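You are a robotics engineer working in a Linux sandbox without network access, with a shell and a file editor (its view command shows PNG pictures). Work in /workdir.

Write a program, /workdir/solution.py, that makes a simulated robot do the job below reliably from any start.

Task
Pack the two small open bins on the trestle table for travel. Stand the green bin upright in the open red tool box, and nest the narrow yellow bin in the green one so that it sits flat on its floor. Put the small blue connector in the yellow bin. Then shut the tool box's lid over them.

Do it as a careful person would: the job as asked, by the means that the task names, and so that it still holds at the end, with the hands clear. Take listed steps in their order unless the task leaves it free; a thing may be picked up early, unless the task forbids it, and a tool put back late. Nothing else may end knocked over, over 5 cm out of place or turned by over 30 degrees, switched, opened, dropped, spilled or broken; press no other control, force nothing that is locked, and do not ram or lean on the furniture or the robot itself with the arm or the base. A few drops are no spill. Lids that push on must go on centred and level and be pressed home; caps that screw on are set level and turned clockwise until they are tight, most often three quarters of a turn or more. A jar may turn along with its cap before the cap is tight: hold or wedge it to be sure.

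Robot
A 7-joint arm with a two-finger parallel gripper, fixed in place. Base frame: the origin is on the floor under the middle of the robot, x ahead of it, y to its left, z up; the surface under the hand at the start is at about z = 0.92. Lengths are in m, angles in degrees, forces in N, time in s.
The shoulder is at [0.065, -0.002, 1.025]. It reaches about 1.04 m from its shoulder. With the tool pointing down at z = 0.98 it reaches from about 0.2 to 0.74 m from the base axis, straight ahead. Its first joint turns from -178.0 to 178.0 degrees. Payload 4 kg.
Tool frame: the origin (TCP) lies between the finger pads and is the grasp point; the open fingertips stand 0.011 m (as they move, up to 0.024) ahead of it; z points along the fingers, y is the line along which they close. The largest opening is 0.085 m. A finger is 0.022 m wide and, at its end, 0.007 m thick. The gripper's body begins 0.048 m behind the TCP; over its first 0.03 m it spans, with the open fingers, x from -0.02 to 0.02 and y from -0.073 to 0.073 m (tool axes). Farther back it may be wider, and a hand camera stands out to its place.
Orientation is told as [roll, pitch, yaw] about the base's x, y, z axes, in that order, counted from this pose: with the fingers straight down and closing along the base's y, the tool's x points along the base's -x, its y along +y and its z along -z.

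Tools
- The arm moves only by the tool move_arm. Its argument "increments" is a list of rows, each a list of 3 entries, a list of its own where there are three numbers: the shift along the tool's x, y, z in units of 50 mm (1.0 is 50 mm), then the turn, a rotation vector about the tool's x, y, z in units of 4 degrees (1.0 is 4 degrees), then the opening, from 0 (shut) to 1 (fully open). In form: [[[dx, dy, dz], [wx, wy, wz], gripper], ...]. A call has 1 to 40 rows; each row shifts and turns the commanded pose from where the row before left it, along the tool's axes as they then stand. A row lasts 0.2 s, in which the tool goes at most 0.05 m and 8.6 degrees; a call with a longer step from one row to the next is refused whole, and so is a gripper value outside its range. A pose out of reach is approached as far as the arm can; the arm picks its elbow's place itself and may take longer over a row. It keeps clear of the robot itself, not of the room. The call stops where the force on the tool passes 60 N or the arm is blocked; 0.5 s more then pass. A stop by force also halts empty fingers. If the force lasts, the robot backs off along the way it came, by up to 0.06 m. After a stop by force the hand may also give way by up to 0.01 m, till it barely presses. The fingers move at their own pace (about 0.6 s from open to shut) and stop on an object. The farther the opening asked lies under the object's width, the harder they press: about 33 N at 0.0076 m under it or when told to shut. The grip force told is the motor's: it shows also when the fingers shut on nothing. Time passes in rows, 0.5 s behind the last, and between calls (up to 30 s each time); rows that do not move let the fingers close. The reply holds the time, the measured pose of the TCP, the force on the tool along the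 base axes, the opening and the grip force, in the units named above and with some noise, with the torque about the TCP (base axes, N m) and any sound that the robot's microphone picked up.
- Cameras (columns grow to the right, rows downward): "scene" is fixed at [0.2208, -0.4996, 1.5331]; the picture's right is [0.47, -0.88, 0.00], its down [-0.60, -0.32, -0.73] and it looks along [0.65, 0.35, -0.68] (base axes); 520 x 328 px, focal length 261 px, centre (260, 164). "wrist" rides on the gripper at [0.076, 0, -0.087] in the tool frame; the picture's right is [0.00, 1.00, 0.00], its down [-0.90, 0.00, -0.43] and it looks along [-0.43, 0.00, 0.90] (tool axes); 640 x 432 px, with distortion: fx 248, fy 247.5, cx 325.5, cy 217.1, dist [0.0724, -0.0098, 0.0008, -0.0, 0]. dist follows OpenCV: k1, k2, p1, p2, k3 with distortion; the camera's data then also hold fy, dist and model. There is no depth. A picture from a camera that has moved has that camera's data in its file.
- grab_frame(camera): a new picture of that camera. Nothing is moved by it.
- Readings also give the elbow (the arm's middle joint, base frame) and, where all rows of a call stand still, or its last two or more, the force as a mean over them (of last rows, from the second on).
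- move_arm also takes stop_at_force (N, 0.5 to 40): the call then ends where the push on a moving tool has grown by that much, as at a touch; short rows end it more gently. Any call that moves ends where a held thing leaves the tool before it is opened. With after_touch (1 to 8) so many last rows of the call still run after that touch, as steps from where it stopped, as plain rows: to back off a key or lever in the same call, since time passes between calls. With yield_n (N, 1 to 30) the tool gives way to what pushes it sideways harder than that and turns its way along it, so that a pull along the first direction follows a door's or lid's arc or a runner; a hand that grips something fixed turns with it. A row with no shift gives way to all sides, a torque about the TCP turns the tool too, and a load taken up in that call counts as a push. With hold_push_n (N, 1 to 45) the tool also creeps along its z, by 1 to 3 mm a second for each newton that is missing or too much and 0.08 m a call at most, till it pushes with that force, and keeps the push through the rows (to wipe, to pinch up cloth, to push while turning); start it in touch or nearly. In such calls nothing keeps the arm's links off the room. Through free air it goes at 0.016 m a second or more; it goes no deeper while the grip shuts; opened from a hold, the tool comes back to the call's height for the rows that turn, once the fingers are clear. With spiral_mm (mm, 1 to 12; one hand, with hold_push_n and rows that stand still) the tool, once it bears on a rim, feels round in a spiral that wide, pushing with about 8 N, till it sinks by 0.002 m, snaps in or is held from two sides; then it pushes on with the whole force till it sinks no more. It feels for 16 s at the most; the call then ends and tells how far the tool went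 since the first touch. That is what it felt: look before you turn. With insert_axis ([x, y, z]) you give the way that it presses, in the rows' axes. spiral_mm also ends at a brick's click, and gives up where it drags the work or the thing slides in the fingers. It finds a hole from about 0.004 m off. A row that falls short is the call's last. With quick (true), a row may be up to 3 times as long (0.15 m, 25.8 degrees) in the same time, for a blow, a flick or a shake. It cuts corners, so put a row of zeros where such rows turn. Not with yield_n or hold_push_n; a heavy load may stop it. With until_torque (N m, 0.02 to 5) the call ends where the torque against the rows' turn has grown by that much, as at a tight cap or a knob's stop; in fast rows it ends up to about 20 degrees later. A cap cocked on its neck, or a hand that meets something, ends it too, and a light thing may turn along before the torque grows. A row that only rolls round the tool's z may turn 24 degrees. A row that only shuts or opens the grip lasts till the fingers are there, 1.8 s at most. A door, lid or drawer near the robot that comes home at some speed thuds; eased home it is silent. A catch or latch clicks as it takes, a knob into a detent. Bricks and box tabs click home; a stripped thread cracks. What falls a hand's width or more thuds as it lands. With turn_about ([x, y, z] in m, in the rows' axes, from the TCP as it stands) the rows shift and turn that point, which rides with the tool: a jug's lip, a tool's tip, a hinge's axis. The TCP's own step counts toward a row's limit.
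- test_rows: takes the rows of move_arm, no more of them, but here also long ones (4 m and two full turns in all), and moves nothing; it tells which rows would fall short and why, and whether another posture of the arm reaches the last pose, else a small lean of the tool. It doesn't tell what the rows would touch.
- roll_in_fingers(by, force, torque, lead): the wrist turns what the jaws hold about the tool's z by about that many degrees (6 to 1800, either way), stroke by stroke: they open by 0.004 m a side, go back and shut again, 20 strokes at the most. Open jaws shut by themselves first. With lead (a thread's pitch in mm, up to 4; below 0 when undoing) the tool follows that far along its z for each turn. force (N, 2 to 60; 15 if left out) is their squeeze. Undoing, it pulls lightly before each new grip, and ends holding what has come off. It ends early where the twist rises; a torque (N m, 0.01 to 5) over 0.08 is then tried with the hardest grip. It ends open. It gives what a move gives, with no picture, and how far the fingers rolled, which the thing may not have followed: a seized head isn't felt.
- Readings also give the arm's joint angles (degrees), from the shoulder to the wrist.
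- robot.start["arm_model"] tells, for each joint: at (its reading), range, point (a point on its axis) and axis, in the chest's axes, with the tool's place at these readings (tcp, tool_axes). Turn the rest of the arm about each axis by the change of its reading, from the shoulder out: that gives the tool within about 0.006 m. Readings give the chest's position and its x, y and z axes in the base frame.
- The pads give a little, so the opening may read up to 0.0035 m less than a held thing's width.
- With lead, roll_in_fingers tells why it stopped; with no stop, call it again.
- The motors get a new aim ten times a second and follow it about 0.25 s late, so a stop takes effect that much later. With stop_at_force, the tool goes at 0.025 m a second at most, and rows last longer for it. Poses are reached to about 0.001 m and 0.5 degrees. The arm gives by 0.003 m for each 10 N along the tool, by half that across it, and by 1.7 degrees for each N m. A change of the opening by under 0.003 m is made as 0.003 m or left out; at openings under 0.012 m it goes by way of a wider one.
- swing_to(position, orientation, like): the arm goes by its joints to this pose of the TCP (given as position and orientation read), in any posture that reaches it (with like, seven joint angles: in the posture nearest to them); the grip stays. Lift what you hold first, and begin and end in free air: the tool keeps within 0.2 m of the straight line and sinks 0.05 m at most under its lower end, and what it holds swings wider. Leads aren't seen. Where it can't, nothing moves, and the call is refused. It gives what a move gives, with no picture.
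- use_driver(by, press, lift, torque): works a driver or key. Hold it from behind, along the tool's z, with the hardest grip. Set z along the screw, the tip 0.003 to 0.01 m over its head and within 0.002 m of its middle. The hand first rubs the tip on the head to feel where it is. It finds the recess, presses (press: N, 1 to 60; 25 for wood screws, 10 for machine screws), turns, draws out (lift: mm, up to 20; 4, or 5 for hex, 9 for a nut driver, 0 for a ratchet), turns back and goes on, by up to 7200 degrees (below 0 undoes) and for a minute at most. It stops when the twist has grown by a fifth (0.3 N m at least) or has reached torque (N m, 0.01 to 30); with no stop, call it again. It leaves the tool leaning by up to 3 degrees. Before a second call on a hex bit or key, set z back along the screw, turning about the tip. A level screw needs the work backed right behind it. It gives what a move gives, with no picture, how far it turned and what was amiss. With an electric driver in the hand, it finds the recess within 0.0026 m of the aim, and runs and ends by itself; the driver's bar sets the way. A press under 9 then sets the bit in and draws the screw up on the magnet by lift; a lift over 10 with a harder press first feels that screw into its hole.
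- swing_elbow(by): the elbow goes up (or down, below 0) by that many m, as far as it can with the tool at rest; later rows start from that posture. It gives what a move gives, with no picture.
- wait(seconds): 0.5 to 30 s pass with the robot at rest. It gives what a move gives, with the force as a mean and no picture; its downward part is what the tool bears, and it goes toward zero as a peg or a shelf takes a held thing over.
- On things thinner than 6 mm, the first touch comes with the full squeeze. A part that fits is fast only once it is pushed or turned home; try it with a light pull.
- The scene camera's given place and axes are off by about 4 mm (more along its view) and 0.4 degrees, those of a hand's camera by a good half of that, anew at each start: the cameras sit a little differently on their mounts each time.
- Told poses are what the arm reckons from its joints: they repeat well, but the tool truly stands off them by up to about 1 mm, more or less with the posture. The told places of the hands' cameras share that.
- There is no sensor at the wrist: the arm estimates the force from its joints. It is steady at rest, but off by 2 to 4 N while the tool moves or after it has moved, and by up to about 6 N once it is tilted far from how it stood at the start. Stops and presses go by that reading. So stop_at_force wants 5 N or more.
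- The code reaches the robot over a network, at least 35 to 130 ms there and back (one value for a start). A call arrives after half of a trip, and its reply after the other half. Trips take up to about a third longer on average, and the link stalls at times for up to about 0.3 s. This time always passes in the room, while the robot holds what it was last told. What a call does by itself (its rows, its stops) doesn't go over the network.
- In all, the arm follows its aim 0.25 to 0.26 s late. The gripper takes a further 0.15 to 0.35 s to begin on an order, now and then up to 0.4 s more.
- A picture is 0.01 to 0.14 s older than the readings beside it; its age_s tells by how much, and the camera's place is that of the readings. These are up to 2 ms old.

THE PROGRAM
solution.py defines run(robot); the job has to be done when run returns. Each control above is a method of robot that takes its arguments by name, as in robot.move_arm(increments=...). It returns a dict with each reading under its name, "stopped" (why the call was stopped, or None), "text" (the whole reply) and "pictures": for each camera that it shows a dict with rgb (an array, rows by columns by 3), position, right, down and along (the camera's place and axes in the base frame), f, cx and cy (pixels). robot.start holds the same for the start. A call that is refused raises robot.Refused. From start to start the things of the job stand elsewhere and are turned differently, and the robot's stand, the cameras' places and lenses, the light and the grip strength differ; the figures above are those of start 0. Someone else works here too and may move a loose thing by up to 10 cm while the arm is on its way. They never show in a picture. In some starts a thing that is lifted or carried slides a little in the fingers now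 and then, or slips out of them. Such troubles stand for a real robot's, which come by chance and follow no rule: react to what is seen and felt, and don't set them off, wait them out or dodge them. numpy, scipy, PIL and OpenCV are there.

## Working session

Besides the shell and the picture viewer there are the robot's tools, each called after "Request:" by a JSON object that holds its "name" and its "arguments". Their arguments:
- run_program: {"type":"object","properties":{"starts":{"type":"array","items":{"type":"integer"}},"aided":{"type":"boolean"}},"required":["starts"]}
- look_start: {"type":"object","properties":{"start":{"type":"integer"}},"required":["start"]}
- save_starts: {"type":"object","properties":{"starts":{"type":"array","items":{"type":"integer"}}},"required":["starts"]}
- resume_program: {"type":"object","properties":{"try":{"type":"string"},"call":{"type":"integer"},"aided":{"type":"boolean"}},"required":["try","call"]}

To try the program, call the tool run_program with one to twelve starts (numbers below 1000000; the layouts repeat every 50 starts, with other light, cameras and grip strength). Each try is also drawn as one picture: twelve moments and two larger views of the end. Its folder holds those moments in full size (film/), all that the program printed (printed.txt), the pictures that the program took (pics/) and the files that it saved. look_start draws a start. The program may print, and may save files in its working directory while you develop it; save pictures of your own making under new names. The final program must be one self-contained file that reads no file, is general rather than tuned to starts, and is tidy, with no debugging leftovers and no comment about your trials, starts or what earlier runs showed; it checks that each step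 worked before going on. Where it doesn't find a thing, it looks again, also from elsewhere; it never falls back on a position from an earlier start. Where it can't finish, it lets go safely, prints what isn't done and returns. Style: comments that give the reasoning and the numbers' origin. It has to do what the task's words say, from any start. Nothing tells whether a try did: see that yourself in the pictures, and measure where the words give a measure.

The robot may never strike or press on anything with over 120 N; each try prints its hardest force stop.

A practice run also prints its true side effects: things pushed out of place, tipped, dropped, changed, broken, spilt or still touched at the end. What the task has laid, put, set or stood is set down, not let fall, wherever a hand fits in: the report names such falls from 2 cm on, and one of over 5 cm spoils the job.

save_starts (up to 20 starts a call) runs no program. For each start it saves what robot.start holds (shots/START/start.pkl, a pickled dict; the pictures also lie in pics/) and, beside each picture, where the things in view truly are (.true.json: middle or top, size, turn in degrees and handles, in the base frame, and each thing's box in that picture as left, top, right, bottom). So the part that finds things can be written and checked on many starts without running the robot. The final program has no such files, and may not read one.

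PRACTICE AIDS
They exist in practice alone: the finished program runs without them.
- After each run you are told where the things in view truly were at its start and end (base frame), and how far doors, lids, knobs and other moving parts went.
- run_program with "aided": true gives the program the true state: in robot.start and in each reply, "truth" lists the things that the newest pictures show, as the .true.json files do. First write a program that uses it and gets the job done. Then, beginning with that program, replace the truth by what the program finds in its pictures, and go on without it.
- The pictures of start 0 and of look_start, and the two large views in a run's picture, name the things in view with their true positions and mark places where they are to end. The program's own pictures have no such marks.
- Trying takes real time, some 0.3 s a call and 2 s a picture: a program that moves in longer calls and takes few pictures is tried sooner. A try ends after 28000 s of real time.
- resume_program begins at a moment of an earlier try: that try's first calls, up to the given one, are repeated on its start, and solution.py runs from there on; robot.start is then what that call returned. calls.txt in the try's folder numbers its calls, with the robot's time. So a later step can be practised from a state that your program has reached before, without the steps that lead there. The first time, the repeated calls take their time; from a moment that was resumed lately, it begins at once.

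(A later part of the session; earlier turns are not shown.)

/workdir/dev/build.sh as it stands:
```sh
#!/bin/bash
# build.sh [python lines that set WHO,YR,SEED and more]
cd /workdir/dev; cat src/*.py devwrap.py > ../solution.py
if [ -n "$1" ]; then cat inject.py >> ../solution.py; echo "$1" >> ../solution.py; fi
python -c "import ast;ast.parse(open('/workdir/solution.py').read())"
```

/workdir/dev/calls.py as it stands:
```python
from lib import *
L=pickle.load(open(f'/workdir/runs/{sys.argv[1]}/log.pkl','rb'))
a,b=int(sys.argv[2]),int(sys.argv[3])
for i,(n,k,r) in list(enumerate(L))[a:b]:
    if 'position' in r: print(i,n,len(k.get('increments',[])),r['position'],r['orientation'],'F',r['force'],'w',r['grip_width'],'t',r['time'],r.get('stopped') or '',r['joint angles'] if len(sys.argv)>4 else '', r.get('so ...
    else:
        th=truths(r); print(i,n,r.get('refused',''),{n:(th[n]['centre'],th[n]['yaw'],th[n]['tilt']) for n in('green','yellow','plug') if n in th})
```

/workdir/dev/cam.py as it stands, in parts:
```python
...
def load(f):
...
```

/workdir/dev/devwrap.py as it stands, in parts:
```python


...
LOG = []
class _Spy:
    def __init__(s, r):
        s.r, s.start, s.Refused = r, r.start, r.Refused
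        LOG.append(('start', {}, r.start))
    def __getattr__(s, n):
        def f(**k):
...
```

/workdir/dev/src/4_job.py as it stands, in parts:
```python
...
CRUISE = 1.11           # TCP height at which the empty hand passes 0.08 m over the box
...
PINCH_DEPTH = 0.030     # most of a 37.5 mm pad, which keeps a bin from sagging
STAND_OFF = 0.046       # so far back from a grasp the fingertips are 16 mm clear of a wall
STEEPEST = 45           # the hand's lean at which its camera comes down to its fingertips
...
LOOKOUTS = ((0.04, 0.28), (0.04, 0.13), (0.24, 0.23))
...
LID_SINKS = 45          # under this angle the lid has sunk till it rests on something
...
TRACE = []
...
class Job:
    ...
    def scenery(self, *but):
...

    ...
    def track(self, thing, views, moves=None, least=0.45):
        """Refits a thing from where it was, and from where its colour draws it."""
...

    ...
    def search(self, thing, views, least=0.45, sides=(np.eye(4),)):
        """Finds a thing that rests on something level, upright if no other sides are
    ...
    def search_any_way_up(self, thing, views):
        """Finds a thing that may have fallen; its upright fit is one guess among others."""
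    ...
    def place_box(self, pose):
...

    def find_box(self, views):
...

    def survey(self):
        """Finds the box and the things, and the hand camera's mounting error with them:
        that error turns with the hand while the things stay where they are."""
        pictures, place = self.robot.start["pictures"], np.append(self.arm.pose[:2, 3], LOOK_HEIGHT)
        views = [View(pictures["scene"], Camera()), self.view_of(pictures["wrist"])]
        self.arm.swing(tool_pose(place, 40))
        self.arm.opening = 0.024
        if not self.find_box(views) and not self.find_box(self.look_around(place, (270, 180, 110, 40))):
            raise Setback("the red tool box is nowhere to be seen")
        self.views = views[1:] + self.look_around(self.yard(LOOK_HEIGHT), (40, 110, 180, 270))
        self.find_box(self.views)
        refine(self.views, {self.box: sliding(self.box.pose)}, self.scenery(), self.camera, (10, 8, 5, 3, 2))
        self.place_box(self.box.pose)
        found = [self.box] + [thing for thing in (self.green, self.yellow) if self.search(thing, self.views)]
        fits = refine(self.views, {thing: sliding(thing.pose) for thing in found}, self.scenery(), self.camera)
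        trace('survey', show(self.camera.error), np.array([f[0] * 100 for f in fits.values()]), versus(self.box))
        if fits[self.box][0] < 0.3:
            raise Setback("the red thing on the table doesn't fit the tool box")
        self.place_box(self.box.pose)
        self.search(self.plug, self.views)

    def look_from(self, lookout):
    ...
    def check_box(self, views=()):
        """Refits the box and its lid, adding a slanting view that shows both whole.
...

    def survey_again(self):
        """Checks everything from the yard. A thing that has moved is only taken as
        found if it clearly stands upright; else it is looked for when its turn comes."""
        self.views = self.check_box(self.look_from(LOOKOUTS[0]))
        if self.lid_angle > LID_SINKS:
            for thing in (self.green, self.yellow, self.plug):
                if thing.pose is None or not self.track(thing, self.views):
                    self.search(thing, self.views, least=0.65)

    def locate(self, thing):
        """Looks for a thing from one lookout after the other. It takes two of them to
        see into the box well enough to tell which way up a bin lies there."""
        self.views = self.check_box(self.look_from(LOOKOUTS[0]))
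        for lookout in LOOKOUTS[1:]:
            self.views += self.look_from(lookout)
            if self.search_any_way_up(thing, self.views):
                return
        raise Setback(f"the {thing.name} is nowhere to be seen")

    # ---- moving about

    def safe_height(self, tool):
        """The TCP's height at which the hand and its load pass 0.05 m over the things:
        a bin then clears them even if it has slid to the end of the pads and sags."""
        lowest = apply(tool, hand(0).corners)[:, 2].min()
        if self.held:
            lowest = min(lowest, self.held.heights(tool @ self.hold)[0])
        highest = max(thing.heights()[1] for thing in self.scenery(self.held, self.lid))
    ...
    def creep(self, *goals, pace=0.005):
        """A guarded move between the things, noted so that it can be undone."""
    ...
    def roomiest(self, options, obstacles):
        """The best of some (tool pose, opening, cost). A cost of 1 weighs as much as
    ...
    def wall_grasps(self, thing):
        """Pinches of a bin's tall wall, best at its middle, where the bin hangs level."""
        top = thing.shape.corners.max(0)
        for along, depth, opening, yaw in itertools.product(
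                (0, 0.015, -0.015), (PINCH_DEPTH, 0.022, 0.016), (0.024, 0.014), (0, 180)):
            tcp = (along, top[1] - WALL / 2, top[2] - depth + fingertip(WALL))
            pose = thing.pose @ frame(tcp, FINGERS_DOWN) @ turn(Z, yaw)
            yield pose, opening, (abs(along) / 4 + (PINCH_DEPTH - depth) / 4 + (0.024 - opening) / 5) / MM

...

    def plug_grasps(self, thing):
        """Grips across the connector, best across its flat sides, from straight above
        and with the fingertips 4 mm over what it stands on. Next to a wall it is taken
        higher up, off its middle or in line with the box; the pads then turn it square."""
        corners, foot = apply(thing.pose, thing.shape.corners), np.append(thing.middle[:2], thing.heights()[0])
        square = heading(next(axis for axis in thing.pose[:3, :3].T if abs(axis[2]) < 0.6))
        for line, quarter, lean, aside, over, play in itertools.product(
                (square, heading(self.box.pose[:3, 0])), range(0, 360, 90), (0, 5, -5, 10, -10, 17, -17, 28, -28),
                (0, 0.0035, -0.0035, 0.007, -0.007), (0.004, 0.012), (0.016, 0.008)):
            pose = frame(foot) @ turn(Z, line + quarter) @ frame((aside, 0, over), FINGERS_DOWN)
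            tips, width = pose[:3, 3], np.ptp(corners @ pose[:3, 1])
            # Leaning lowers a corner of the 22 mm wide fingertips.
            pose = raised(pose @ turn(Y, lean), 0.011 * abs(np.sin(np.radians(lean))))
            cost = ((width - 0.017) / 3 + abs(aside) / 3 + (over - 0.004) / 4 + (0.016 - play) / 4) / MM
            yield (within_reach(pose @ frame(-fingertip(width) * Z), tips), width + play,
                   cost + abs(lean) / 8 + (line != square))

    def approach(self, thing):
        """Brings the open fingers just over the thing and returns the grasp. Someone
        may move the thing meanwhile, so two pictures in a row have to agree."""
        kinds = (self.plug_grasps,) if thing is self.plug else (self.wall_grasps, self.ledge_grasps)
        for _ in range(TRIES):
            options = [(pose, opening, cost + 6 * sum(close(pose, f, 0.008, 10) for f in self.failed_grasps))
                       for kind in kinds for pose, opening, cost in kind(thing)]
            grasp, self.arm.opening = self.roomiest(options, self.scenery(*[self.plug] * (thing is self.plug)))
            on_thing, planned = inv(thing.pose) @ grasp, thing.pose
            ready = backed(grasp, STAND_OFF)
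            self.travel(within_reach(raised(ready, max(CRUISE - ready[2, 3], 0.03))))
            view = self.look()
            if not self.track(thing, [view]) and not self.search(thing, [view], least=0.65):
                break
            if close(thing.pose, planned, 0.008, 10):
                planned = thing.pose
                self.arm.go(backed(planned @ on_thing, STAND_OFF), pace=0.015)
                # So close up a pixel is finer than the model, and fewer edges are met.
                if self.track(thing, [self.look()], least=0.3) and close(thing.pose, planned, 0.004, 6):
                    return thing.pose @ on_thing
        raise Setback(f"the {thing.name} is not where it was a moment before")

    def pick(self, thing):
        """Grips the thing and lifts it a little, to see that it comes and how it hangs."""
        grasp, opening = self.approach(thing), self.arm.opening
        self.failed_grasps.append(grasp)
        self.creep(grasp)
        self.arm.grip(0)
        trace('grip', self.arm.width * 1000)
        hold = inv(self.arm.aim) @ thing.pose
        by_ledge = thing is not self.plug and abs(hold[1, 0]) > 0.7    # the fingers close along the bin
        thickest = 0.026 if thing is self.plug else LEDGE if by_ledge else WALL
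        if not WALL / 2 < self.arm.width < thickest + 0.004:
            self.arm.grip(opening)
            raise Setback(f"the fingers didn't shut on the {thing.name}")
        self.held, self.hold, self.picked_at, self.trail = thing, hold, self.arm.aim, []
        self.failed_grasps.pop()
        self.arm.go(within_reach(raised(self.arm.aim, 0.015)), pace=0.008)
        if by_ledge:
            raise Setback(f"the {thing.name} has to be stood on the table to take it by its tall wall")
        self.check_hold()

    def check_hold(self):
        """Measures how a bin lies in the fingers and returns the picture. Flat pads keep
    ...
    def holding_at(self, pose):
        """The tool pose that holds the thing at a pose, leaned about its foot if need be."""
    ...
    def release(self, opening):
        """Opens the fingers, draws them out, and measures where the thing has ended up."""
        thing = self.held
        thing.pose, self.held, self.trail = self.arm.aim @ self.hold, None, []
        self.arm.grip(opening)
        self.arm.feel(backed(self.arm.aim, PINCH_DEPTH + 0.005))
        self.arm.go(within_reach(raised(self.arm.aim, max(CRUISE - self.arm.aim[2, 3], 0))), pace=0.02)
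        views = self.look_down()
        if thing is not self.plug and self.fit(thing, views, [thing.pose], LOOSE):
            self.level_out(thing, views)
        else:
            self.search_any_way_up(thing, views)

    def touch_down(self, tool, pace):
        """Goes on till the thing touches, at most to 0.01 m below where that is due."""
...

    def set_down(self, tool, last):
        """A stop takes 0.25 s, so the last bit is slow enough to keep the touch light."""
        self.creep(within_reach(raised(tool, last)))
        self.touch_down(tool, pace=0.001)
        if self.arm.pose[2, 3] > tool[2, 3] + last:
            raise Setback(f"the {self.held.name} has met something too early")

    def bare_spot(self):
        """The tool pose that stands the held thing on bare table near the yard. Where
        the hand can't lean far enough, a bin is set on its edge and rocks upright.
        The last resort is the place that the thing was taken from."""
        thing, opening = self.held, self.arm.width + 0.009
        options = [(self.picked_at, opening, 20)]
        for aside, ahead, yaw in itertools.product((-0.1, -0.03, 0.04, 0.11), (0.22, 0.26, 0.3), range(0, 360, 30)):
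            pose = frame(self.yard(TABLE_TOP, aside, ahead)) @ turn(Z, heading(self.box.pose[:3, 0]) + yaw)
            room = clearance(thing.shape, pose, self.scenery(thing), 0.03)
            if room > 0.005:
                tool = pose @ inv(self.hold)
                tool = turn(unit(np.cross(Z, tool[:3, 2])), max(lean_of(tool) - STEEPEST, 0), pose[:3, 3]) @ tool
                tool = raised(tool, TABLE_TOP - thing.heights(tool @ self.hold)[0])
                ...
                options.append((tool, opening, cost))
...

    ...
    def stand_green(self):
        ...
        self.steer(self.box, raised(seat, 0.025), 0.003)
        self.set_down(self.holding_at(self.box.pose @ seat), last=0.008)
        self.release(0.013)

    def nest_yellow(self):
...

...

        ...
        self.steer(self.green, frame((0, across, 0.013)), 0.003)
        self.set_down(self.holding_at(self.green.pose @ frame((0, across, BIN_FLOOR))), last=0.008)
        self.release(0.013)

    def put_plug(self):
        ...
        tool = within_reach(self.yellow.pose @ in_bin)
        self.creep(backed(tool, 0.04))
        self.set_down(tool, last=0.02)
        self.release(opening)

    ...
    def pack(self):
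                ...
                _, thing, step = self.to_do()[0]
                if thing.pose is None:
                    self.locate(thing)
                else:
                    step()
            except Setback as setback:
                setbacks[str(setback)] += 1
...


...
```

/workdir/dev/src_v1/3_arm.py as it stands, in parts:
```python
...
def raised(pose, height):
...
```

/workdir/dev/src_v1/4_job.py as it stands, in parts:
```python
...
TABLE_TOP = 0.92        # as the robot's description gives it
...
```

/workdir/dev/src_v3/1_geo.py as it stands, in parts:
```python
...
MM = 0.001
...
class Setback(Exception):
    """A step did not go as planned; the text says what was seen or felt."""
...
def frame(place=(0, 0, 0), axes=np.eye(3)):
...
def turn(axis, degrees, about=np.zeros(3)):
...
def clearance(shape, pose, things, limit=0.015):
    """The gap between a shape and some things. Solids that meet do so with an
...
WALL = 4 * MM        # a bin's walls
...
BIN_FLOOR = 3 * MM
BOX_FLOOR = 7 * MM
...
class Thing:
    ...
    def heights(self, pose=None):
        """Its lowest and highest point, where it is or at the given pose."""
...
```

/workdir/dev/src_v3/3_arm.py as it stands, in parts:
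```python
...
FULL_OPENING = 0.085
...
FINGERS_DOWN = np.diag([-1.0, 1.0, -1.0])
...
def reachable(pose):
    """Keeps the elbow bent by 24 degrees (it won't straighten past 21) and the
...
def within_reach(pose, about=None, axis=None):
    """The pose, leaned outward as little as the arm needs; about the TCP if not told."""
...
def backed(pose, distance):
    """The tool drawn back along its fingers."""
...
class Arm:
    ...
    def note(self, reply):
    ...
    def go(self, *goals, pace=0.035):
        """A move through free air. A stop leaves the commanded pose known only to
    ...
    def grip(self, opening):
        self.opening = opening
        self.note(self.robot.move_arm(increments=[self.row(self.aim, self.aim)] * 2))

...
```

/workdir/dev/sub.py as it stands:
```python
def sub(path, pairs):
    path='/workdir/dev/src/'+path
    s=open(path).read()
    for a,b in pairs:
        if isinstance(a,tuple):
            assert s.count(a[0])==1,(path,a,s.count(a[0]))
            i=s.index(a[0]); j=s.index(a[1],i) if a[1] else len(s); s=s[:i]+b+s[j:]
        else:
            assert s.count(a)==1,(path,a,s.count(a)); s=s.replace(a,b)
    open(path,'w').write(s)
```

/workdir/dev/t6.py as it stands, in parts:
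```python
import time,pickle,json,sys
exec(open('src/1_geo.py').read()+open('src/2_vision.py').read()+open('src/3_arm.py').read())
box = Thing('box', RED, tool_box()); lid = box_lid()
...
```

```bash
cd /workdir/dev; python - <<'E'
from sub import sub
sub('4_job.py',[
('''STAND_OFF = 0.046 ''','''PINCH_OPENING = 0.024   # 10 mm to either side of a wall
STAND_OFF = 0.046 '''),
('''        self.arm.opening = 0.024
        if not self.find_box(views)''','''        self.arm.opening = PINCH_OPENING
        if not self.find_box(views)'''),
('''(PINCH_DEPTH, 0.022, 0.016), (0.024, 0.014), (0, 180)):''','''(PINCH_DEPTH, 0.022, 0.016), (PINCH_OPENING, 0.014), (0, 180)):'''),
('''(0.024 - opening) / 5) / MM''','''(PINCH_OPENING - opening) / 5) / MM'''),
# A
(('''    def locate(self, thing):''','''    # ---- moving about'''),'''    def locate(self, thing):
        """Looks for a thing from one lookout after the other. It takes two of them to
        see into the box well enough to tell which way up a bin lies there. A yellow
        bin that may lie on it comes first, so that the edges it hides aren't missed."""
        self.views = self.check_box(self.look_from(LOOKOUTS[0]))
        for lookout in LOOKOUTS[1:]:
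            self.views += self.look_from(lookout)
            if thing is not self.yellow and self.yellow.pose is None:
                self.search_any_way_up(self.yellow, self.views)
            if self.search_any_way_up(thing, self.views):
                return
        raise Setback(f"the {thing.name} is nowhere to be seen")

'''),
# C
('''    def plug_grasps(self, thing):''','''    def body_grasps(self, thing):
        """Grips right across the narrow bin, just under the top of its low wall. When it
        lies upside down, one such grip turns it onto its end and the next one upright."""
        if thing.shape.size[1] < FULL_OPENING:
            for along, swivel, yaw in itertools.product((0, 0.04, -0.04), range(-135, 136, 15), (0, 180)):
                pose = thing.pose @ frame((along, 0, 0.024)) @ turn(Y, swivel) @ turn(Z, yaw)
                yield pose @ frame(axes=FINGERS_DOWN), FULL_OPENING, 20 + abs(swivel) / 5 + abs(along) / 0.02

    def plug_grasps(self, thing):'''),
('''        kinds = (self.plug_grasps,) if thing is self.plug else (self.wall_grasps, self.ledge_grasps)
''','''        kinds = (self.plug_grasps,) if thing is self.plug else (self.wall_grasps, self.ledge_grasps, self.body_grasps)
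'''),
(('''        hold = inv(self.arm.aim) @ thing.pose
        by_ledge''','''        self.check_hold()

    def check_hold'''),'''        by_wall = opening <= PINCH_OPENING
        if not WALL / 2 < self.arm.width < (2 * WALL if by_wall else opening - 0.003):
            self.arm.grip(opening)
            raise Setback(f"the fingers didn't shut on the {thing.name}")
        self.held, self.hold, self.picked_at = thing, inv(self.arm.aim) @ thing.pose, self.arm.aim
        self.trail = []
        self.failed_grasps.pop()
        self.arm.go(within_reach(raised(self.arm.aim, 0.015)), pace=0.008)
        if thing is not self.plug and not by_wall:
            raise Setback(f"the {thing.name} has to be stood on the table to take it by its tall wall")
'''),
('''        self.arm.go(within_reach(raised(self.arm.aim, max(CRUISE - self.arm.aim[2, 3], 0))), pace=0.02)
''','''        rise = max(self.safe_height(self.arm.aim) - self.arm.aim[2, 3], 0)
        self.arm.go(within_reach(raised(self.arm.aim, rise)), pace=0.02)
'''),
# B
(('''    def set_down(self, tool, last):''','''    def bare_spot'''),'''    def set_down(self, tool, slack=0.008):
        """A stop takes 0.25 s, so this is slow enough to keep the touch light. The touch
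        may come early by the slack, or by as much as the thing has slid down the pads."""
        floor = self.held.heights(tool @ self.hold)[0]
        self.touch_down(tool, pace=0.001)
        if self.arm.pose[2, 3] > tool[2, 3] + slack:
            self.check_hold()
            if self.held.heights()[0] > floor + slack:
                raise Setback(f"the {self.held.name} has met something too early")

'''),
('''self.set_down(self.holding_at(self.box.pose @ seat), last=0.008)''','''self.set_down(self.holding_at(self.box.pose @ seat))'''),
('''frame((0, across, BIN_FLOOR))), last=0.008)''','''frame((0, across, BIN_FLOOR))))'''),
('''        self.creep(backed(tool, 0.04))
        self.set_down(tool, last=0.02)
''','''        self.creep(backed(tool, 0.04), within_reach(raised(tool, 0.02)))
        self.set_down(tool, slack=0.02)
'''),
])
sub('3_arm.py',[('''        self.opening = opening
        self.note(self.robot.move_arm(increments=[self.row''','''        self.opening = min(opening, FULL_OPENING)
        self.note(self.robot.move_arm(increments=[self.row''')])
s=open('devwrap.py').read()
s=s.replace("""        LOG.append(('start', {}, r.start))
""","""        if len(r.start.get('pictures') or {}) < 2:
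            s.start = dict(r.start); s.start['pictures'] = {c: r.grab_frame(camera=c)['pictures'][c] for c in ('scene', 'wrist')}
        LOG.append(('start', {}, s.start))
""")
open('devwrap.py','w').write(s)
E
./build.sh; sed -n 38,48p ../runs/017_start61/calls.txt | cut -c1-150;  sed -n 82,90p ../runs/017_start60/calls.txt | cut -c1-150
```

```text
38 88.3 s move_arm
39 89.9 s move_arm
40 90.9 s move_arm
41 90.9 s grab_frame
42 98.9 s move_arm
43 101.0 s move_arm
44 102.4 s move_arm
45 103.3 s move_arm
46 105.5 s move_arm
47 106.3 s move_arm
48 106.3 s grab_frame
82 177.7 s move_arm
83 177.9 s grab_frame
84 183.3 s move_arm
85 185.6 s move_arm
86 187.0 s move_arm
87 188.0 s move_arm
88 190.4 s move_arm
89 191.3 s move_arm
90 191.4 s grab_frame
```

Request:
{"name": "resume_program", "arguments": {"try": "017_start61", "call": 46, "aided": true}}

```text
start 61: the program ran to its end; ended at 344 s after 106 calls; force stops 0; side effects: g bin tipped; picture: runs/018_start61/film.png
truly, at the start (base frame, m): parts bin middle [0.372, 0.134, 0.96], turned -58.0 degrees; red tool box inside top [0.68, 0.0, 0.927], turned -90.0 degrees; parts bin middle [0.468, -0.124, 0.947], turned -93.0 degrees; battery connector middle [0.454, -0.013, 0.932], turned -174.0 degrees; red tool box lid middle [0.828, 0.0, 1.105], turned to 100.0 degrees (shut 0.0, open 100.0); red tool box latch middle [0.57, -0.135, 0.994], turned to 80.0 degrees (shut 0.0, open 80.0); battery lead middle [0.321, -0.269, 0.93], turned -90.0 degrees; red tool box middle [0.67, 0.0, 0.964], turned -90.0 degrees; satellite antenna middle [0.44, -0.3, 0.949], turned -90.0 degrees; hexacopter fifth motor middle [0.629, 0.252, 1.039], turned to 0.0 degrees (shut 0.0, open 360.0);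 hexacopter fourth motor middle [0.274, 0.361, 1.044], turned to 0.0 degrees (shut 0.0, open 360.0); far right folding arm middle [0.606, 0.313, 1.195], turned to -0.0 degrees (shut 0.0, open 72.0); right folding arm middle [0.331, 0.405, 1.193], turned to -0.0 degrees (shut 0.0, open 70.0)
truly, at the end (base frame, m): parts bin middle [0.685, -0.001, 0.967], turned 92.0 degrees; parts bin middle [0.445, -0.007, 0.947], turned 92.0 degrees; red tool box lid middle [0.828, 0.0, 1.105], turned to 100.0 degrees (shut 0.0, open 100.0); red tool box latch middle [0.57, -0.135, 0.994], turned to 80.0 degrees (shut 0.0, open 80.0); satellite antenna middle [0.44, -0.3, 0.949], turned -90.0 degrees; battery lead middle [0.321, -0.269, 0.93], turned -90.0 degrees; red tool box middle [0.67, 0.0, 0.964], turned -90.0 degrees; hexacopter fifth motor middle [0.629, 0.252, 1.039], turned to 0.0 degrees (shut 0.0, open 360.0); far right folding arm middle [0.606, 0.313, 1.195], turned to -0.0 degrees (shut 0.0, open 72.0); hexacopter fourth motor middle [0.274, 0.361, 1.044], turned to 0.0 degrees (shut 0.0, open 360.0)
truly, parts that move: red tool box lid turns from 0 (shut) to 100 (open) degrees: 100 at the start, 100 to 100 on the way, 100 at the end; red tool box latch turns from 0 (shut) to 80 (open) degrees: 80 at the start, 80 to 80 on the way, 80 at the end; hexacopter fifth motor turns from 0 (shut) to 360 (open) degrees: 0 at the start, 0 to 0 on the way, 0 at the end; hexacopter fourth motor turns from 0 (shut) to 360 (open) degrees: 0 at the start, 0 to 0 on the way, 0 at the end; far right folding arm turns from 0 (shut) to 72 (open) degrees: -0 at the start, -0 to -0 on the way, -0 at the end; right folding arm turns from 0 (shut) to 70 (open) degrees: -0 at the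 start, -0 to -0 on the way, -0 at the end
Trying again: the yellow bin is not where it was a moment before.
Trying again: there is no room for the hand.
Trying again: there is no room for the hand.
Trying again: there is no room for the hand.
Trying again: there is no room for the hand.
Trying again: there is no room for the hand.
Giving up: there is no room for the hand.
Not done: the yellow bin is not in the green bin; the blue connector is not in the yellow bin; the lid is not shut.
```

Request:
{"name": "resume_program", "arguments": {"try": "017_start60", "call": 88, "aided": true}}

```text
start 60: the program ran to its end; ended at 562 s after 158 calls; force stops 0; side effects: none; picture: runs/019_start60/film.png
truly, at the start (base frame, m): parts bin middle [0.409, 0.024, 0.96], turned -43.0 degrees; red tool box inside top [0.68, -0.1, 0.927], turned -90.0 degrees; parts bin middle [0.353, -0.217, 0.947], turned -13.0 degrees; battery connector middle [0.316, -0.128, 0.932], turned 5.0 degrees; red tool box lid middle [0.828, -0.1, 1.105], turned to 100.0 degrees (shut 0.0, open 100.0); red tool box latch middle [0.57, -0.235, 0.994], turned to 80.0 degrees (shut 0.0, open 80.0); red tool box middle [0.67, -0.1, 0.964], turned -90.0 degrees; hexacopter fifth motor middle [0.629, 0.152, 1.039], turned to 0.0 degrees (shut 0.0, open 360.0); far right folding arm middle [0.606, 0.213, 1.195], turned to -0.0 degrees (shut 0.0, open 72.0); satellite antenna middle [0.44, -0.4, 0.949], turned -90.0 degrees; battery lead middle [0.321, -0.369, 0.93], turned -90.0 degrees; hexacopter fourth motor middle [0.274, 0.261, 1.044], turned to 0.0 degrees (shut 0.0, open 360.0); right folding arm middle [0.331, 0.305, 1.193], turned to -0.0 degrees (shut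 0.0, open 70.0)
truly, at the end (base frame, m): parts bin middle [0.687, -0.1, 0.967], turned 89.0 degrees; parts bin middle [0.624, -0.107, 1.034], turned 89.0 degrees; battery connector middle [0.316, -0.128, 0.932], turned 5.0 degrees; red tool box lid middle [0.828, -0.1, 1.105], turned to 100.0 degrees (shut 0.0, open 100.0); red tool box latch middle [0.57, -0.235, 0.994], turned to 80.0 degrees (shut 0.0, open 80.0); red tool box middle [0.67, -0.1, 0.964], turned -90.0 degrees; hexacopter fifth motor middle [0.629, 0.152, 1.039], turned to 0.0 degrees (shut 0.0, open 360.0); satellite antenna middle [0.44, -0.4, 0.949], turned -90.0 degrees; far right folding arm middle [0.606, 0.213, 1.195], turned to -0.0 degrees (shut 0.0, open 72.0); battery lead middle [0.321, -0.369, 0.93], turned -90.0 degrees
truly, parts that move: red tool box lid turns from 0 (shut) to 100 (open) degrees: 100 at the start, 100 to 100 on the way, 100 at the end; red tool box latch turns from 0 (shut) to 80 (open) degrees: 80 at the start, 80 to 80 on the way, 80 at the end; hexacopter fifth motor turns from 0 (shut) to 360 (open) degrees: 0 at the start, 0 to 0 on the way, 0 at the end; far right folding arm turns from 0 (shut) to 72 (open) degrees: -0 at the start, -0 to -0 on the way, -0 at the end; hexacopter fourth motor turns from 0 (shut) to 360 (open) degrees: 0 at the start, 0 to 0 on the way, 0 at the end; right folding arm turns from 0 (shut) to 70 (open) degrees: -0 at the start, -0 to -0 on the way, -0 at the end
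Trying again: there is no room for the hand.
Trying again: there is no room for the hand.
Trying again: there is no room for the hand.
Trying again: there is no room for the hand.
Trying again: there is no room for the hand.
Giving up: there is no room for the hand.
Not done: the green bin is not in the red tool box; the yellow bin is not in the green bin; the blue connector is not in the yellow bin; the lid is not shut.
```

```bash
cd /workdir/dev; for r in 018_start61 019_start60; do echo == $r; awk '$1<=50' ../runs/$r/trace.txt | cut -c1-150 | grep -v "blue c" | grep -v "fit lid"| grep -v "fit red" | awk '!($2=="fit" && $4<0.4)' | head -32; done;  python calls.py 018_start61 22 34 | cut -c1-200
```

```text
== 018_start61
9 fit yellow 0.48 570 [0.1 1.7 0.0 0.0 0.0 -0.5] err [0.8 -0.7 0.5] yaw 180.0 tilt 0.0/180
9 fit yellow 0.40 463 [-0.1 -1.1 -0.1 0.0 0.0 -0.5] err [0.2 -0.8 0.4] yaw -0.0 tilt 0.0/180
9 fit yellow 0.48 570 [0.2 -1.4 0.0 0.0 0.0 0.5] err [0.8 -0.7 0.5] yaw 180.0 tilt 0.0/180
9 survey [0.7 2.0 -0.9 -0.0 0.2 0.1] [77.4 41.3] err [1.5 -2.3 -0.5] yaw -0.2 tilt 0.0/0
18 lid 100 99.35
25 fit green  0.73 1021 [0.3 1.3 0.2 0.0 0.0 1.4] err [0.9 -1.1 0.2] yaw -0.6 tilt 0.0/0
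25 fit green  0.73 1020 [0.2 -2.4 0.2 0.0 0.0 -0.1] err [0.9 -1.1 0.2] yaw -0.6 tilt 0.0/0
25 fit green  0.73 1026 [0.5 0.7 0.7 0.3 -0.3 0.1] err [0.4 -0.9 0.9] yaw -0.5 tilt 0.4/0
25 fit green  0.60 559 [0.1 -6.0 1.2 -3.6 -0.1 -0.0] err [7.0 -1.0 13.9] yaw 179.5 tilt 46.1/0
25 fit green  0.63 603 [-2.5 1.0 -1.2 3.5 1.3 -1.1] err [-7.7 -1.9 3.6] yaw -0.6 tilt 148.4/0
25 fit green  0.58 495 [2.9 2.8 -2.7 -3.2 -0.5 -1.2] err [6.6 -0.3 11.8] yaw 179.5 tilt 132.8/0
25 fit green  0.47 501 [-2.7 -2.9 -5.4 1.1 0.2 -2.1] err [13.2 -2.5 19.1] yaw -0.3 tilt 27.9/0
25 fit green  0.73 1019 [-0.3 -0.5 0.2 -0.0 -0.0 -0.1] err [0.9 -1.1 0.2] yaw -0.6 tilt 0.0/0
25 roomiest room/cost/clutter/spin/lean [8.0 0.5 0.0 92.9 0.0] 24.00
27 fit yellow 0.44 78 [-1.6 1.1 0.0 0.0 0.0 0.9] err [0.6 0.0 0.5] yaw -0.1 tilt 0.0/180
27 fit yellow 0.44 78 [0.6 -2.5 0.0 0.0 0.0 -2.1] err [0.6 0.0 0.5] yaw -0.1 tilt 0.0/180
27 SETBACK the yellow bin is not where it was a moment before
37 lid 100 98.96
37 fit green  0.89 428 [-0.8 -0.5 0.0 0.0 0.0 0.0] err [1.4 -1.9 0.2] yaw -0.6 tilt 0.0/0
46 lid 100 99.01
== 019_start60
9 survey [0.4 -0.1 -1.3 0.1 0.2 0.1] [67.1] err [1.6 0.9 -0.5] yaw 0.2 tilt 0.0/0
18 lid 100 99.36
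25 fit yellow 0.87 1293 [0.5 -1.0 -4.5 -0.7 -0.3 -0.5] err [2.3 1.3 0.7] yaw 0.5 tilt 0.7/0
25 fit yellow 0.57 757 [-0.9 0.0 -0.7 2.0 0.8 0.3] err [-0.5 1.4 4.0] yaw -179.4 tilt 179.2/0
25 fit yellow 0.50 729 [0.1 9.9 1.3 10.5 -1.2 -0.3] err [1.0 1.3 1.8] yaw -179.5 tilt 1.5/0
25 fit yellow 0.66 541 [-1.1 -0.5 -1.9 0.2 1.0 -0.5] err [-6.1 1.4 -0.4] yaw -179.4 tilt 39.2/0
25 fit yellow 0.41 538 [0.4 1.2 2.0 -3.9 1.3 3.1] err [0.6 -1.1 0.3] yaw 1.7 tilt 110.6/0
25 fit green  0.41 167 [-0.1 5.4 0.0 0.0 0.0 1.9] err [45.0 1.5 -0.0] yaw 1.4 tilt 0.0/0
25 fit green  0.41 119 [-1.3 -7.3 -4.7 -7.8 -1.8 1.9] err [43.8 0.9 -19.7] yaw 0.2 tilt 143.4/0
25 fit green  0.53 158 [-7.1 3.8 -15.7 6.9 5.7 -2.7] err [56.7 6.3 -36.8] yaw 2.6 tilt 52.9/0
25 fit green  0.52 152 [-1.9 7.3 -6.0 2.3 1.9 -0.5] err [59.7 6.0 -41.2] yaw 2.6 tilt 53.0/0
25 fit green  0.45 120 [-2.6 -4.5 6.2 -1.0 0.8 1.1] err [65.9 -4.0 -62.9] yaw -179.7 tilt 125.2/0
25 SETBACK there is no room for the hand
35 lid 100 99.89
35 fit green  0.43 43 [-0.3 -1.2 1.6 -0.1 -0.4 -0.3] err [58.7 5.7 -36.8] yaw 2.1 tilt 52.9/0
35 fit yellow 0.78 425 [-0.6 -0.9 -0.2 0.0 -0.0 0.0] err [3.2 0.7 0.5] yaw 0.6 tilt 0.7/0
44 lid 100 99.58
22 move_arm 13 [0.5503, -0.0423, 1.1705] [0.2, 0.1, 175.1] F [0.7, -0.4, -0.3] w 0.024 t 153.9   
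23 grab_frame  {'green': ([0.685, -0.001, 0.967], 92.0, 0), 'yellow': ([0.445, -0.007, 0.947], 92.0, 180)}
24 move_arm 12 [0.5506, -0.0422, 1.1701] [0.2, 0.1, -94.6] F [0.3, -0.1, 0.9] w 0.024 t 157.1   
25 grab_frame  {'green': ([0.685, -0.001, 0.967], 92.0, 0), 'yellow': ([0.445, -0.007, 0.947], 92.0, 180)}
26 move_arm 35 [0.4782, -0.0066, 1.1105] [0.2, 0.0, 91.8] F [-0.5, 0.4, 0.6] w 0.024 t 175.1   
27 grab_frame  {'green': ([0.685, -0.001, 0.967], 92.0, 0), 'yellow': ([0.445, -0.007, 0.947], 92.0, 180)}
28 move_arm 2 [0.478, -0.0067, 1.1106] [0.1, 0.0, 91.8] F [-0.2, 0.5, 0.5] w 0.024 t 176.5   
29 move_arm 6 [0.4011, -0.0418, 1.1703] [0.0, -0.1, 85.7] F [0.6, -1.6, 0.7] w 0.024 t 178.3   
30 move_arm 1 [0.4014, -0.0416, 1.1703] [0.0, -0.1, 83.2] F [-0.1, 0.3, 0.3] w 0.024 t 179.1   
31 grab_frame  {'green': ([0.685, -0.001, 0.967], 92.0, 0), 'yellow': ([0.445, -0.007, 0.947], 92.0, 180)}
32 move_arm 13 [0.4014, -0.0415, 1.1698] [-0.2, 0.1, 173.0] F [0.2, -1.2, 0.1] w 0.024 t 182.4   
33 grab_frame  {'green': ([0.685, -0.001, 0.967], 92.0, 0), 'yellow': ([0.445, -0.007, 0.947], 92.0, 180)}
```

```bash
cd /workdir/dev; python - <<'E'
from sub import sub
sub('4_job.py',[
(('''    def survey_again(self):''','''    # ---- moving about'''),'''    def survey_again(self):
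        """Checks everything from the yard, a lost thing first, since it may lie on another
        and hide its edges. Unless a thing is where it was or clearly stands upright, it
        takes two lookouts or more to tell which way up it lies."""
        look_from = functools.lru_cache(self.look_from)     # one visit to each is enough
        self.views = self.check_box(look_from(LOOKOUTS[0]))
        if self.lid_angle < LID_SINKS:
            return
        for thing in sorted((self.yellow, self.green, self.plug), key=lambda thing: thing.pose is not None):
            found = thing.pose is not None and self.track(thing, self.views)
            found = found or self.search(thing, self.views, least=0.65)
            views = self.views
            for lookout in LOOKOUTS[1:]:
                if not found:
                    views = views + look_from(lookout)
                    found = self.search_any_way_up(thing, views)

'''),
('''                if thing.pose is None:
                    self.locate(thing)
                else:
                    step()
''','''                if thing.pose is None:
                    raise Setback(f"the {thing.name} is not in sight")
                step()
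'''),
(('''    def body_grasps(self, thing):''','''    def plug_grasps('''),'''    def body_grasps(self, thing):
        """Grips right across the narrow bin, near its floor or the top of its low wall. When
        it lies upside down, one such grip turns it onto its end and the next one upright."""
        if thing.shape.size[1] < FULL_OPENING:
            for along, height, swivel, yaw in itertools.product(
                    (0, 0.04, -0.04, 0.075, -0.075), (0.006, 0.025), range(-135, 136, 15), (0, 180)):
                pose = thing.pose @ frame((along, 0, height)) @ turn(Y, swivel) @ turn(Z, yaw)
                yield pose @ frame(axes=FINGERS_DOWN), FULL_OPENING, 20 + abs(swivel) / 2 + abs(along) / 0.02

'''),
])
E
cat > t23.py <<'E'
from lib import *
import lib; lib.LOG=[0]
class R: 
    start=pickle.load(open('/workdir/runs/016_start53/log.pkl','rb'))[0][2]
job=Job(R); job.clutter=lambda p:0
job.place_box(frame((0.68,0,0.92))@turn(Z,-90))
job.green.pose=job.box.pose@frame((0,0.005,BOX_FLOOR))@turn(Z,180)
rs=np.random.RandomState(0); y=job.yellow
for k in range(8):
    pose=job.box.pose@frame((rs.uniform(-.03,.03),rs.uniform(-.27,-.18),0))@turn(Z,rs.uniform(-25,25))@turn(X,180)
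    y.pose=raised(pose,TABLE_TOP-y.heights(pose)[0]); print('--',(inv(job.box.pose)@y.pose)[:3,3]*1000,clearance(y.shape,y.pose,job.scenery(y)))
    for step in range(3):
        job.held=None
        try:
            g,o=job.roomiest([o for kind in (job.wall_grasps,job.ledge_grasps,job.body_grasps) for o in kind(y)],job.scenery())
            print(TRACE[-1][33:],(inv(y.pose)@g)[:3,3]*1000)
            if o<=PINCH_OPENING: break
            job.held,job.hold,job.picked_at=y,inv(g)@y.pose,g; job.arm.width=o-0.015
            tool=job.bare_spot(); y.pose=tool@job.hold; print('   put',TRACE[-1][33:],y.tilt,tool[:3,3],reachable(within_reach(raised(tool,.06))))
        except Setback as e: print(e); break
E
python t23.py
```

```text
-- [   2.93 -205.63   55.  ] 0.015
/lean [5.5 88.0 0.0 95.5 45.0] 85.00 [0. 0. 6.]
   put /lean [8.0 1.4 0.0 55.0 45.0] 79.00 89.99999999987273 [0.46 0.04 1.  ] True
/lean [7.5 54.1 0.0 232.9 30.0] 85.00 [-75.   0.  25.]
   put /lean [8.0 1.3 0.0 233.3 45.0] 79.00 14.999999999982668 [0.43 0.04 0.98] True
/lean [8.0 0.3 0.0 221.3 15.0] 24.00 [-0.   33.   49.38]
-- [   2.69 -231.87   55.  ] 0.015
/lean [5.5 88.0 0.0 97.7 45.0] 85.00 [-0.  0.  6.]
   put /lean [8.0 1.4 0.0 55.0 45.0] 79.00 89.99999999987268 [0.46 0.04 1.  ] True
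/lean [7.5 54.1 0.0 232.9 30.0] 85.00 [-75.  -0.  25.]
   put /lean [8.0 1.3 0.0 233.3 45.0] 79.00 14.999999999982677 [0.43 0.04 0.98] True
/lean [8.0 0.3 0.0 221.3 15.0] 24.00 [-0.   33.   49.38]
-- [  -3.74 -189.74   55.  ] 0.0009929143672914864
/lean [5.5 87.9 0.0 112.7 45.0] 85.00 [-0.  0.  6.]
   put /lean [8.0 1.4 0.0 55.0 45.0] 79.00 89.99999999987274 [0.46 0.04 1.  ] True
/lean [7.5 54.1 0.0 232.9 30.0] 85.00 [-75.   0.  25.]
   put /lean [8.0 1.3 0.0 233.3 45.0] 79.00 14.99999999998266 [0.43 0.04 0.98] True
/lean [8.0 0.3 0.0 221.3 15.0] 24.00 [-0.   33.   49.38]
-- [  -6.99 -198.74   55.  ] 0.015
/lean [5.9 90.0 0.0 265.1 45.0] 85.00 [-40.  -0.   6.]
   put /lean [8.0 1.0 0.0 235.0 45.0] 79.00 89.99999999987273 [0.46 0.04 1.04] True
/lean [7.5 54.1 0.0 232.9 30.0] 85.00 [-75.   0.  25.]
   put /lean [8.0 1.3 0.0 233.3 45.0] 79.00 14.999999999982668 [0.43 0.04 0.98] True
/lean [8.0 0.3 0.0 221.3 15.0] 24.00 [ 0.   33.   49.38]
-- [   4.08 -186.7    55.  ] 0.004742779378465595
/lean [5.5 87.9 0.0 249.1 45.0] 85.00 [0. 0. 6.]
   put /lean [8.0 1.4 0.0 55.0 45.0] 79.00 89.9999999998727 [0.46 0.04 1.  ] True
/lean [7.5 54.1 0.0 232.9 30.0] 85.00 [75.  0. 25.]
   put /lean [8.0 1.3 0.0 233.3 45.0] 79.00 14.999999999982677 [0.43 0.04 0.98] True
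/lean [8.0 0.3 0.0 227.7 15.0] 24.00 [-0.   33.   49.38]
-- [ -24.77 -268.18   55.  ] 0.015
/lean [5.5 88.0 0.0 102.6 45.0] 85.00 [-0.  0.  6.]
   put /lean [8.0 1.4 0.0 55.0 45.0] 79.00 89.99999999987274 [0.46 0.04 1.  ] True
/lean [7.5 54.1 0.0 232.9 30.0] 85.00 [-75.   0.  25.]
   put /lean [8.0 1.3 0.0 233.3 45.0] 79.00 14.999999999982668 [0.43 0.04 0.98] True
/lean [8.0 0.3 0.0 221.3 15.0] 24.00 [-0.   33.   49.38]
-- [  16.69 -191.7    55.  ] 0.007665350187477854
/lean [5.5 87.9 0.0 116.2 45.0] 85.00 [-0.  0.  6.]
   put /lean [8.0 1.4 0.0 55.0 45.0] 79.00 89.99999999987273 [0.46 0.04 1.  ] True
/lean [7.5 54.1 0.0 232.9 30.0] 85.00 [-75.   0.  25.]
   put /lean [8.0 1.3 0.0 233.3 45.0] 79.00 14.999999999982668 [0.43 0.04 0.98] True
/lean [8.0 0.3 0.0 221.3 15.0] 24.00 [-0.   33.   49.38]
-- [  17.95 -228.47   55.  ] 0.015
/lean [5.5 88.0 0.0 106.7 45.0] 85.00 [0. 0. 6.]
   put /lean [8.0 1.4 0.0 55.0 45.0] 79.00 89.99999999987273 [0.46 0.04 1.  ] True
/lean [7.5 54.1 0.0 232.9 30.0] 85.00 [-75.   0.  25.]
   put /lean [8.0 1.3 0.0 233.3 45.0] 79.00 14.999999999982672 [0.43 0.04 0.98] True
/lean [8.0 0.3 0.0 221.3 15.0] 24.00 [-0.   33.   49.38]
```

```bash
cd /workdir/dev; ./build.sh "WHO=['yellow']; YR=(-0.13,0.015); SEED=3"
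```

```text
(no output)
```

Request:
{"name": "run_program", "arguments": {"starts": [60,61], "aided": true}}

```text
start 60: the program ran to its end; ended at 262 s after 120 calls; force stops 0; side effects: none; picture: runs/020_start60/film.png
truly, at the start (base frame, m): parts bin middle [0.409, 0.024, 0.96], turned -43.0 degrees; red tool box inside top [0.68, -0.1, 0.927], turned -90.0 degrees; parts bin middle [0.353, -0.217, 0.947], turned -13.0 degrees; battery connector middle [0.316, -0.128, 0.932], turned 5.0 degrees; red tool box lid middle [0.828, -0.1, 1.105], turned to 100.0 degrees (shut 0.0, open 100.0); red tool box latch middle [0.57, -0.235, 0.994], turned to 80.0 degrees (shut 0.0, open 80.0); red tool box middle [0.67, -0.1, 0.964], turned -90.0 degrees; hexacopter fifth motor middle [0.629, 0.152, 1.039], turned to 0.0 degrees (shut 0.0, open 360.0); far right folding arm middle [0.606, 0.213, 1.195], turned to -0.0 degrees (shut 0.0, open 72.0); satellite antenna middle [0.44, -0.4, 0.949], turned -90.0 degrees; battery lead middle [0.321, -0.369, 0.93], turned -90.0 degrees; hexacopter fourth motor middle [0.274, 0.261, 1.044], turned to 0.0 degrees (shut 0.0, open 360.0); right folding arm middle [0.331, 0.305, 1.193], turned to -0.0 degrees (shut 0.0, open 70.0)
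truly, at the end (base frame, m): red tool box lid middle [0.678, -0.1, 1.036], turned to -0.0 degrees (shut 0.0, open 100.0); red tool box latch middle [0.57, -0.235, 0.994], turned to 80.0 degrees (shut 0.0, open 80.0); satellite antenna middle [0.44, -0.4, 0.949], turned -90.0 degrees; battery lead middle [0.321, -0.369, 0.93], turned -90.0 degrees; red tool box middle [0.67, -0.1, 0.964], turned -90.0 degrees; hexacopter fifth motor middle [0.629, 0.152, 1.039], turned to 0.0 degrees (shut 0.0, open 360.0); far right folding arm middle [0.606, 0.213, 1.195], turned to -0.0 degrees (shut 0.0, open 72.0); hexacopter fourth motor middle [0.274, 0.261, 1.044], turned to 0.0 degrees (shut 0.0, open 360.0)
truly, parts that move: red tool box lid turns from 0 (shut) to 100 (open) degrees: 100 at the start, -0 to 100 on the way, -0 at the end; red tool box latch turns from 0 (shut) to 80 (open) degrees: 80 at the start, 80 to 80 on the way, 80 at the end; hexacopter fifth motor turns from 0 (shut) to 360 (open) degrees: 0 at the start, 0 to 0 on the way, 0 at the end; far right folding arm turns from 0 (shut) to 72 (open) degrees: -0 at the start, -0 to -0 on the way, -0 at the end; hexacopter fourth motor turns from 0 (shut) to 360 (open) degrees: 0 at the start, 0 to 0 on the way, 0 at the end; right folding arm turns from 0 (shut) to 70 (open) degrees: -0 at the start, -0 to -0 on the way, -0 at the end; far left folding arm turns from 0 (shut) to 64 (open) degrees: -0 at the start, -0 to -0 on the way, -0 at the end; hexacopter sixth motor turns from 0 (shut) to 360 (open) degrees: 0 at the start, 0 to 0 on the way, 0 at the end
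Trying again: the held thing left the tool.
Done.

start 61: the program ran to its end; ended at 350 s after 162 calls; force stops 0; side effects: none; picture: runs/020_start61/film.png
truly, at the start (base frame, m): parts bin middle [0.372, 0.134, 0.96], turned -58.0 degrees; red tool box inside top [0.68, 0.0, 0.927], turned -90.0 degrees; parts bin middle [0.468, -0.124, 0.947], turned -93.0 degrees; battery connector middle [0.454, -0.013, 0.932], turned -174.0 degrees; red tool box lid middle [0.828, 0.0, 1.105], turned to 100.0 degrees (shut 0.0, open 100.0); red tool box latch middle [0.57, -0.135, 0.994], turned to 80.0 degrees (shut 0.0, open 80.0); battery lead middle [0.321, -0.269, 0.93], turned -90.0 degrees; red tool box middle [0.67, 0.0, 0.964], turned -90.0 degrees; satellite antenna middle [0.44, -0.3, 0.949], turned -90.0 degrees; hexacopter fifth motor middle [0.629, 0.252, 1.039], turned to 0.0 degrees (shut 0.0, open 360.0); hexacopter fourth motor middle [0.274, 0.361, 1.044], turned to 0.0 degrees (shut 0.0, open 360.0); far right folding arm middle [0.606, 0.313, 1.195], turned to -0.0 degrees (shut 0.0, open 72.0); right folding arm middle [0.331, 0.405, 1.193], turned to -0.0 degrees (shut 0.0, open 70.0)
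truly, at the end (base frame, m): red tool box lid middle [0.678, 0.0, 1.036], turned to -0.0 degrees (shut 0.0, open 100.0); red tool box latch middle [0.57, -0.135, 0.994], turned to 80.0 degrees (shut 0.0, open 80.0); satellite antenna middle [0.44, -0.3, 0.949], turned -90.0 degrees; battery lead middle [0.321, -0.269, 0.93], turned -90.0 degrees; red tool box middle [0.67, 0.0, 0.964], turned -90.0 degrees; hexacopter fifth motor middle [0.629, 0.252, 1.039], turned to 0.0 degrees (shut 0.0, open 360.0); far right folding arm middle [0.606, 0.313, 1.195], turned to -0.0 degrees (shut 0.0, open 72.0); hexacopter fourth motor middle [0.274, 0.361, 1.044], turned to 0.0 degrees (shut 0.0, open 360.0)
truly, parts that move: red tool box lid turns from 0 (shut) to 100 (open) degrees: 100 at the start, -0 to 100 on the way, -0 at the end; red tool box latch turns from 0 (shut) to 80 (open) degrees: 80 at the start, 80 to 80 on the way, 80 at the end; hexacopter fifth motor turns from 0 (shut) to 360 (open) degrees: 0 at the start, 0 to 0 on the way, 0 at the end; hexacopter fourth motor turns from 0 (shut) to 360 (open) degrees: 0 at the start, 0 to 0 on the way, 0 at the end; far right folding arm turns from 0 (shut) to 72 (open) degrees: -0 at the start, -0 to -0 on the way, -0 at the end; right folding arm turns from 0 (shut) to 70 (open) degrees: -0 at the start, -0 to -0 on the way, -0 at the end; far left folding arm turns from 0 (shut) to 64 (open) degrees: -0 at the start, -0 to -0 on the way, -0 at the end; hexacopter sixth motor turns from 0 (shut) to 360 (open) degrees: 0 at the start, 0 to 0 on the way, 0 at the end
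Trying again: the held thing left the tool.
Trying again: the yellow bin has to be stood on the table to take it by its tall wall.
Done.
```

```bash
cd /workdir/dev; python summ.py 020; grep -hE "INJECT|roomiest|grip" ../runs/020_start61/trace.txt
```

```text
020_start60 g z0.967 t0 y z0.958 t0 p z0.947 t0 d1 | down -1.72* 1.96* 3.42* | room 15 8 15 15 15 12 | rm 8.0 8.0 8.0 8.0 4.5 | lid ['99.16', '98.85', '-0.83']
     40 SETBACK the held thing left the tool [0.5989, -0.1045, 1.1115] t 90.1
020_start61 g z0.967 t0 y z0.958 t0 p z0.947 t0 d6 | down -3.55* 9.40* 2.95* 8.54* | room 15 15 15 15 15 15 12 | rm 8.0 8.0 5.5 8.0 8.0 8.0 4.4 | lid ['99.18', '98.53', '98.86', '-0.89']
     41 SETBACK the held thing left the tool [0.565, -0.0145, 1.1106] t 97.9
     72 SETBACK the yellow bin has to be stood on the table to take it by its tall wall [0.4436, -0.0231, 0.9853] t 170.2
9 roomiest room/cost/clutter/spin/lean [8.0 0.5 4.1 97.3 0.0] 24.00
15 grip 4.10
32 roomiest room/cost/clutter/spin/lean [8.0 0.5 0.1 103.4 0.0] 24.00
38 grip 4.10
40 INJECT yellow [14.2 -82.2 171.7]
65 roomiest room/cost/clutter/spin/lean [5.5 88.0 0.0 106.5 45.0] 85.00
71 grip 70.00
73 roomiest room/cost/clutter/spin/lean [8.0 1.0 0.0 235.1 45.0] 79.00
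92 roomiest room/cost/clutter/spin/lean [8.0 0.4 0.1 239.4 0.0] 24.00
98 grip 4.10
122 roomiest room/cost/clutter/spin/lean [8.0 1.7 0.3 127.5 10.0] 33.40
129 grip 18.00
132 roomiest room/cost/clutter/spin/lean [4.4 0.5 0.3 181.4 10.0] 27.00
```

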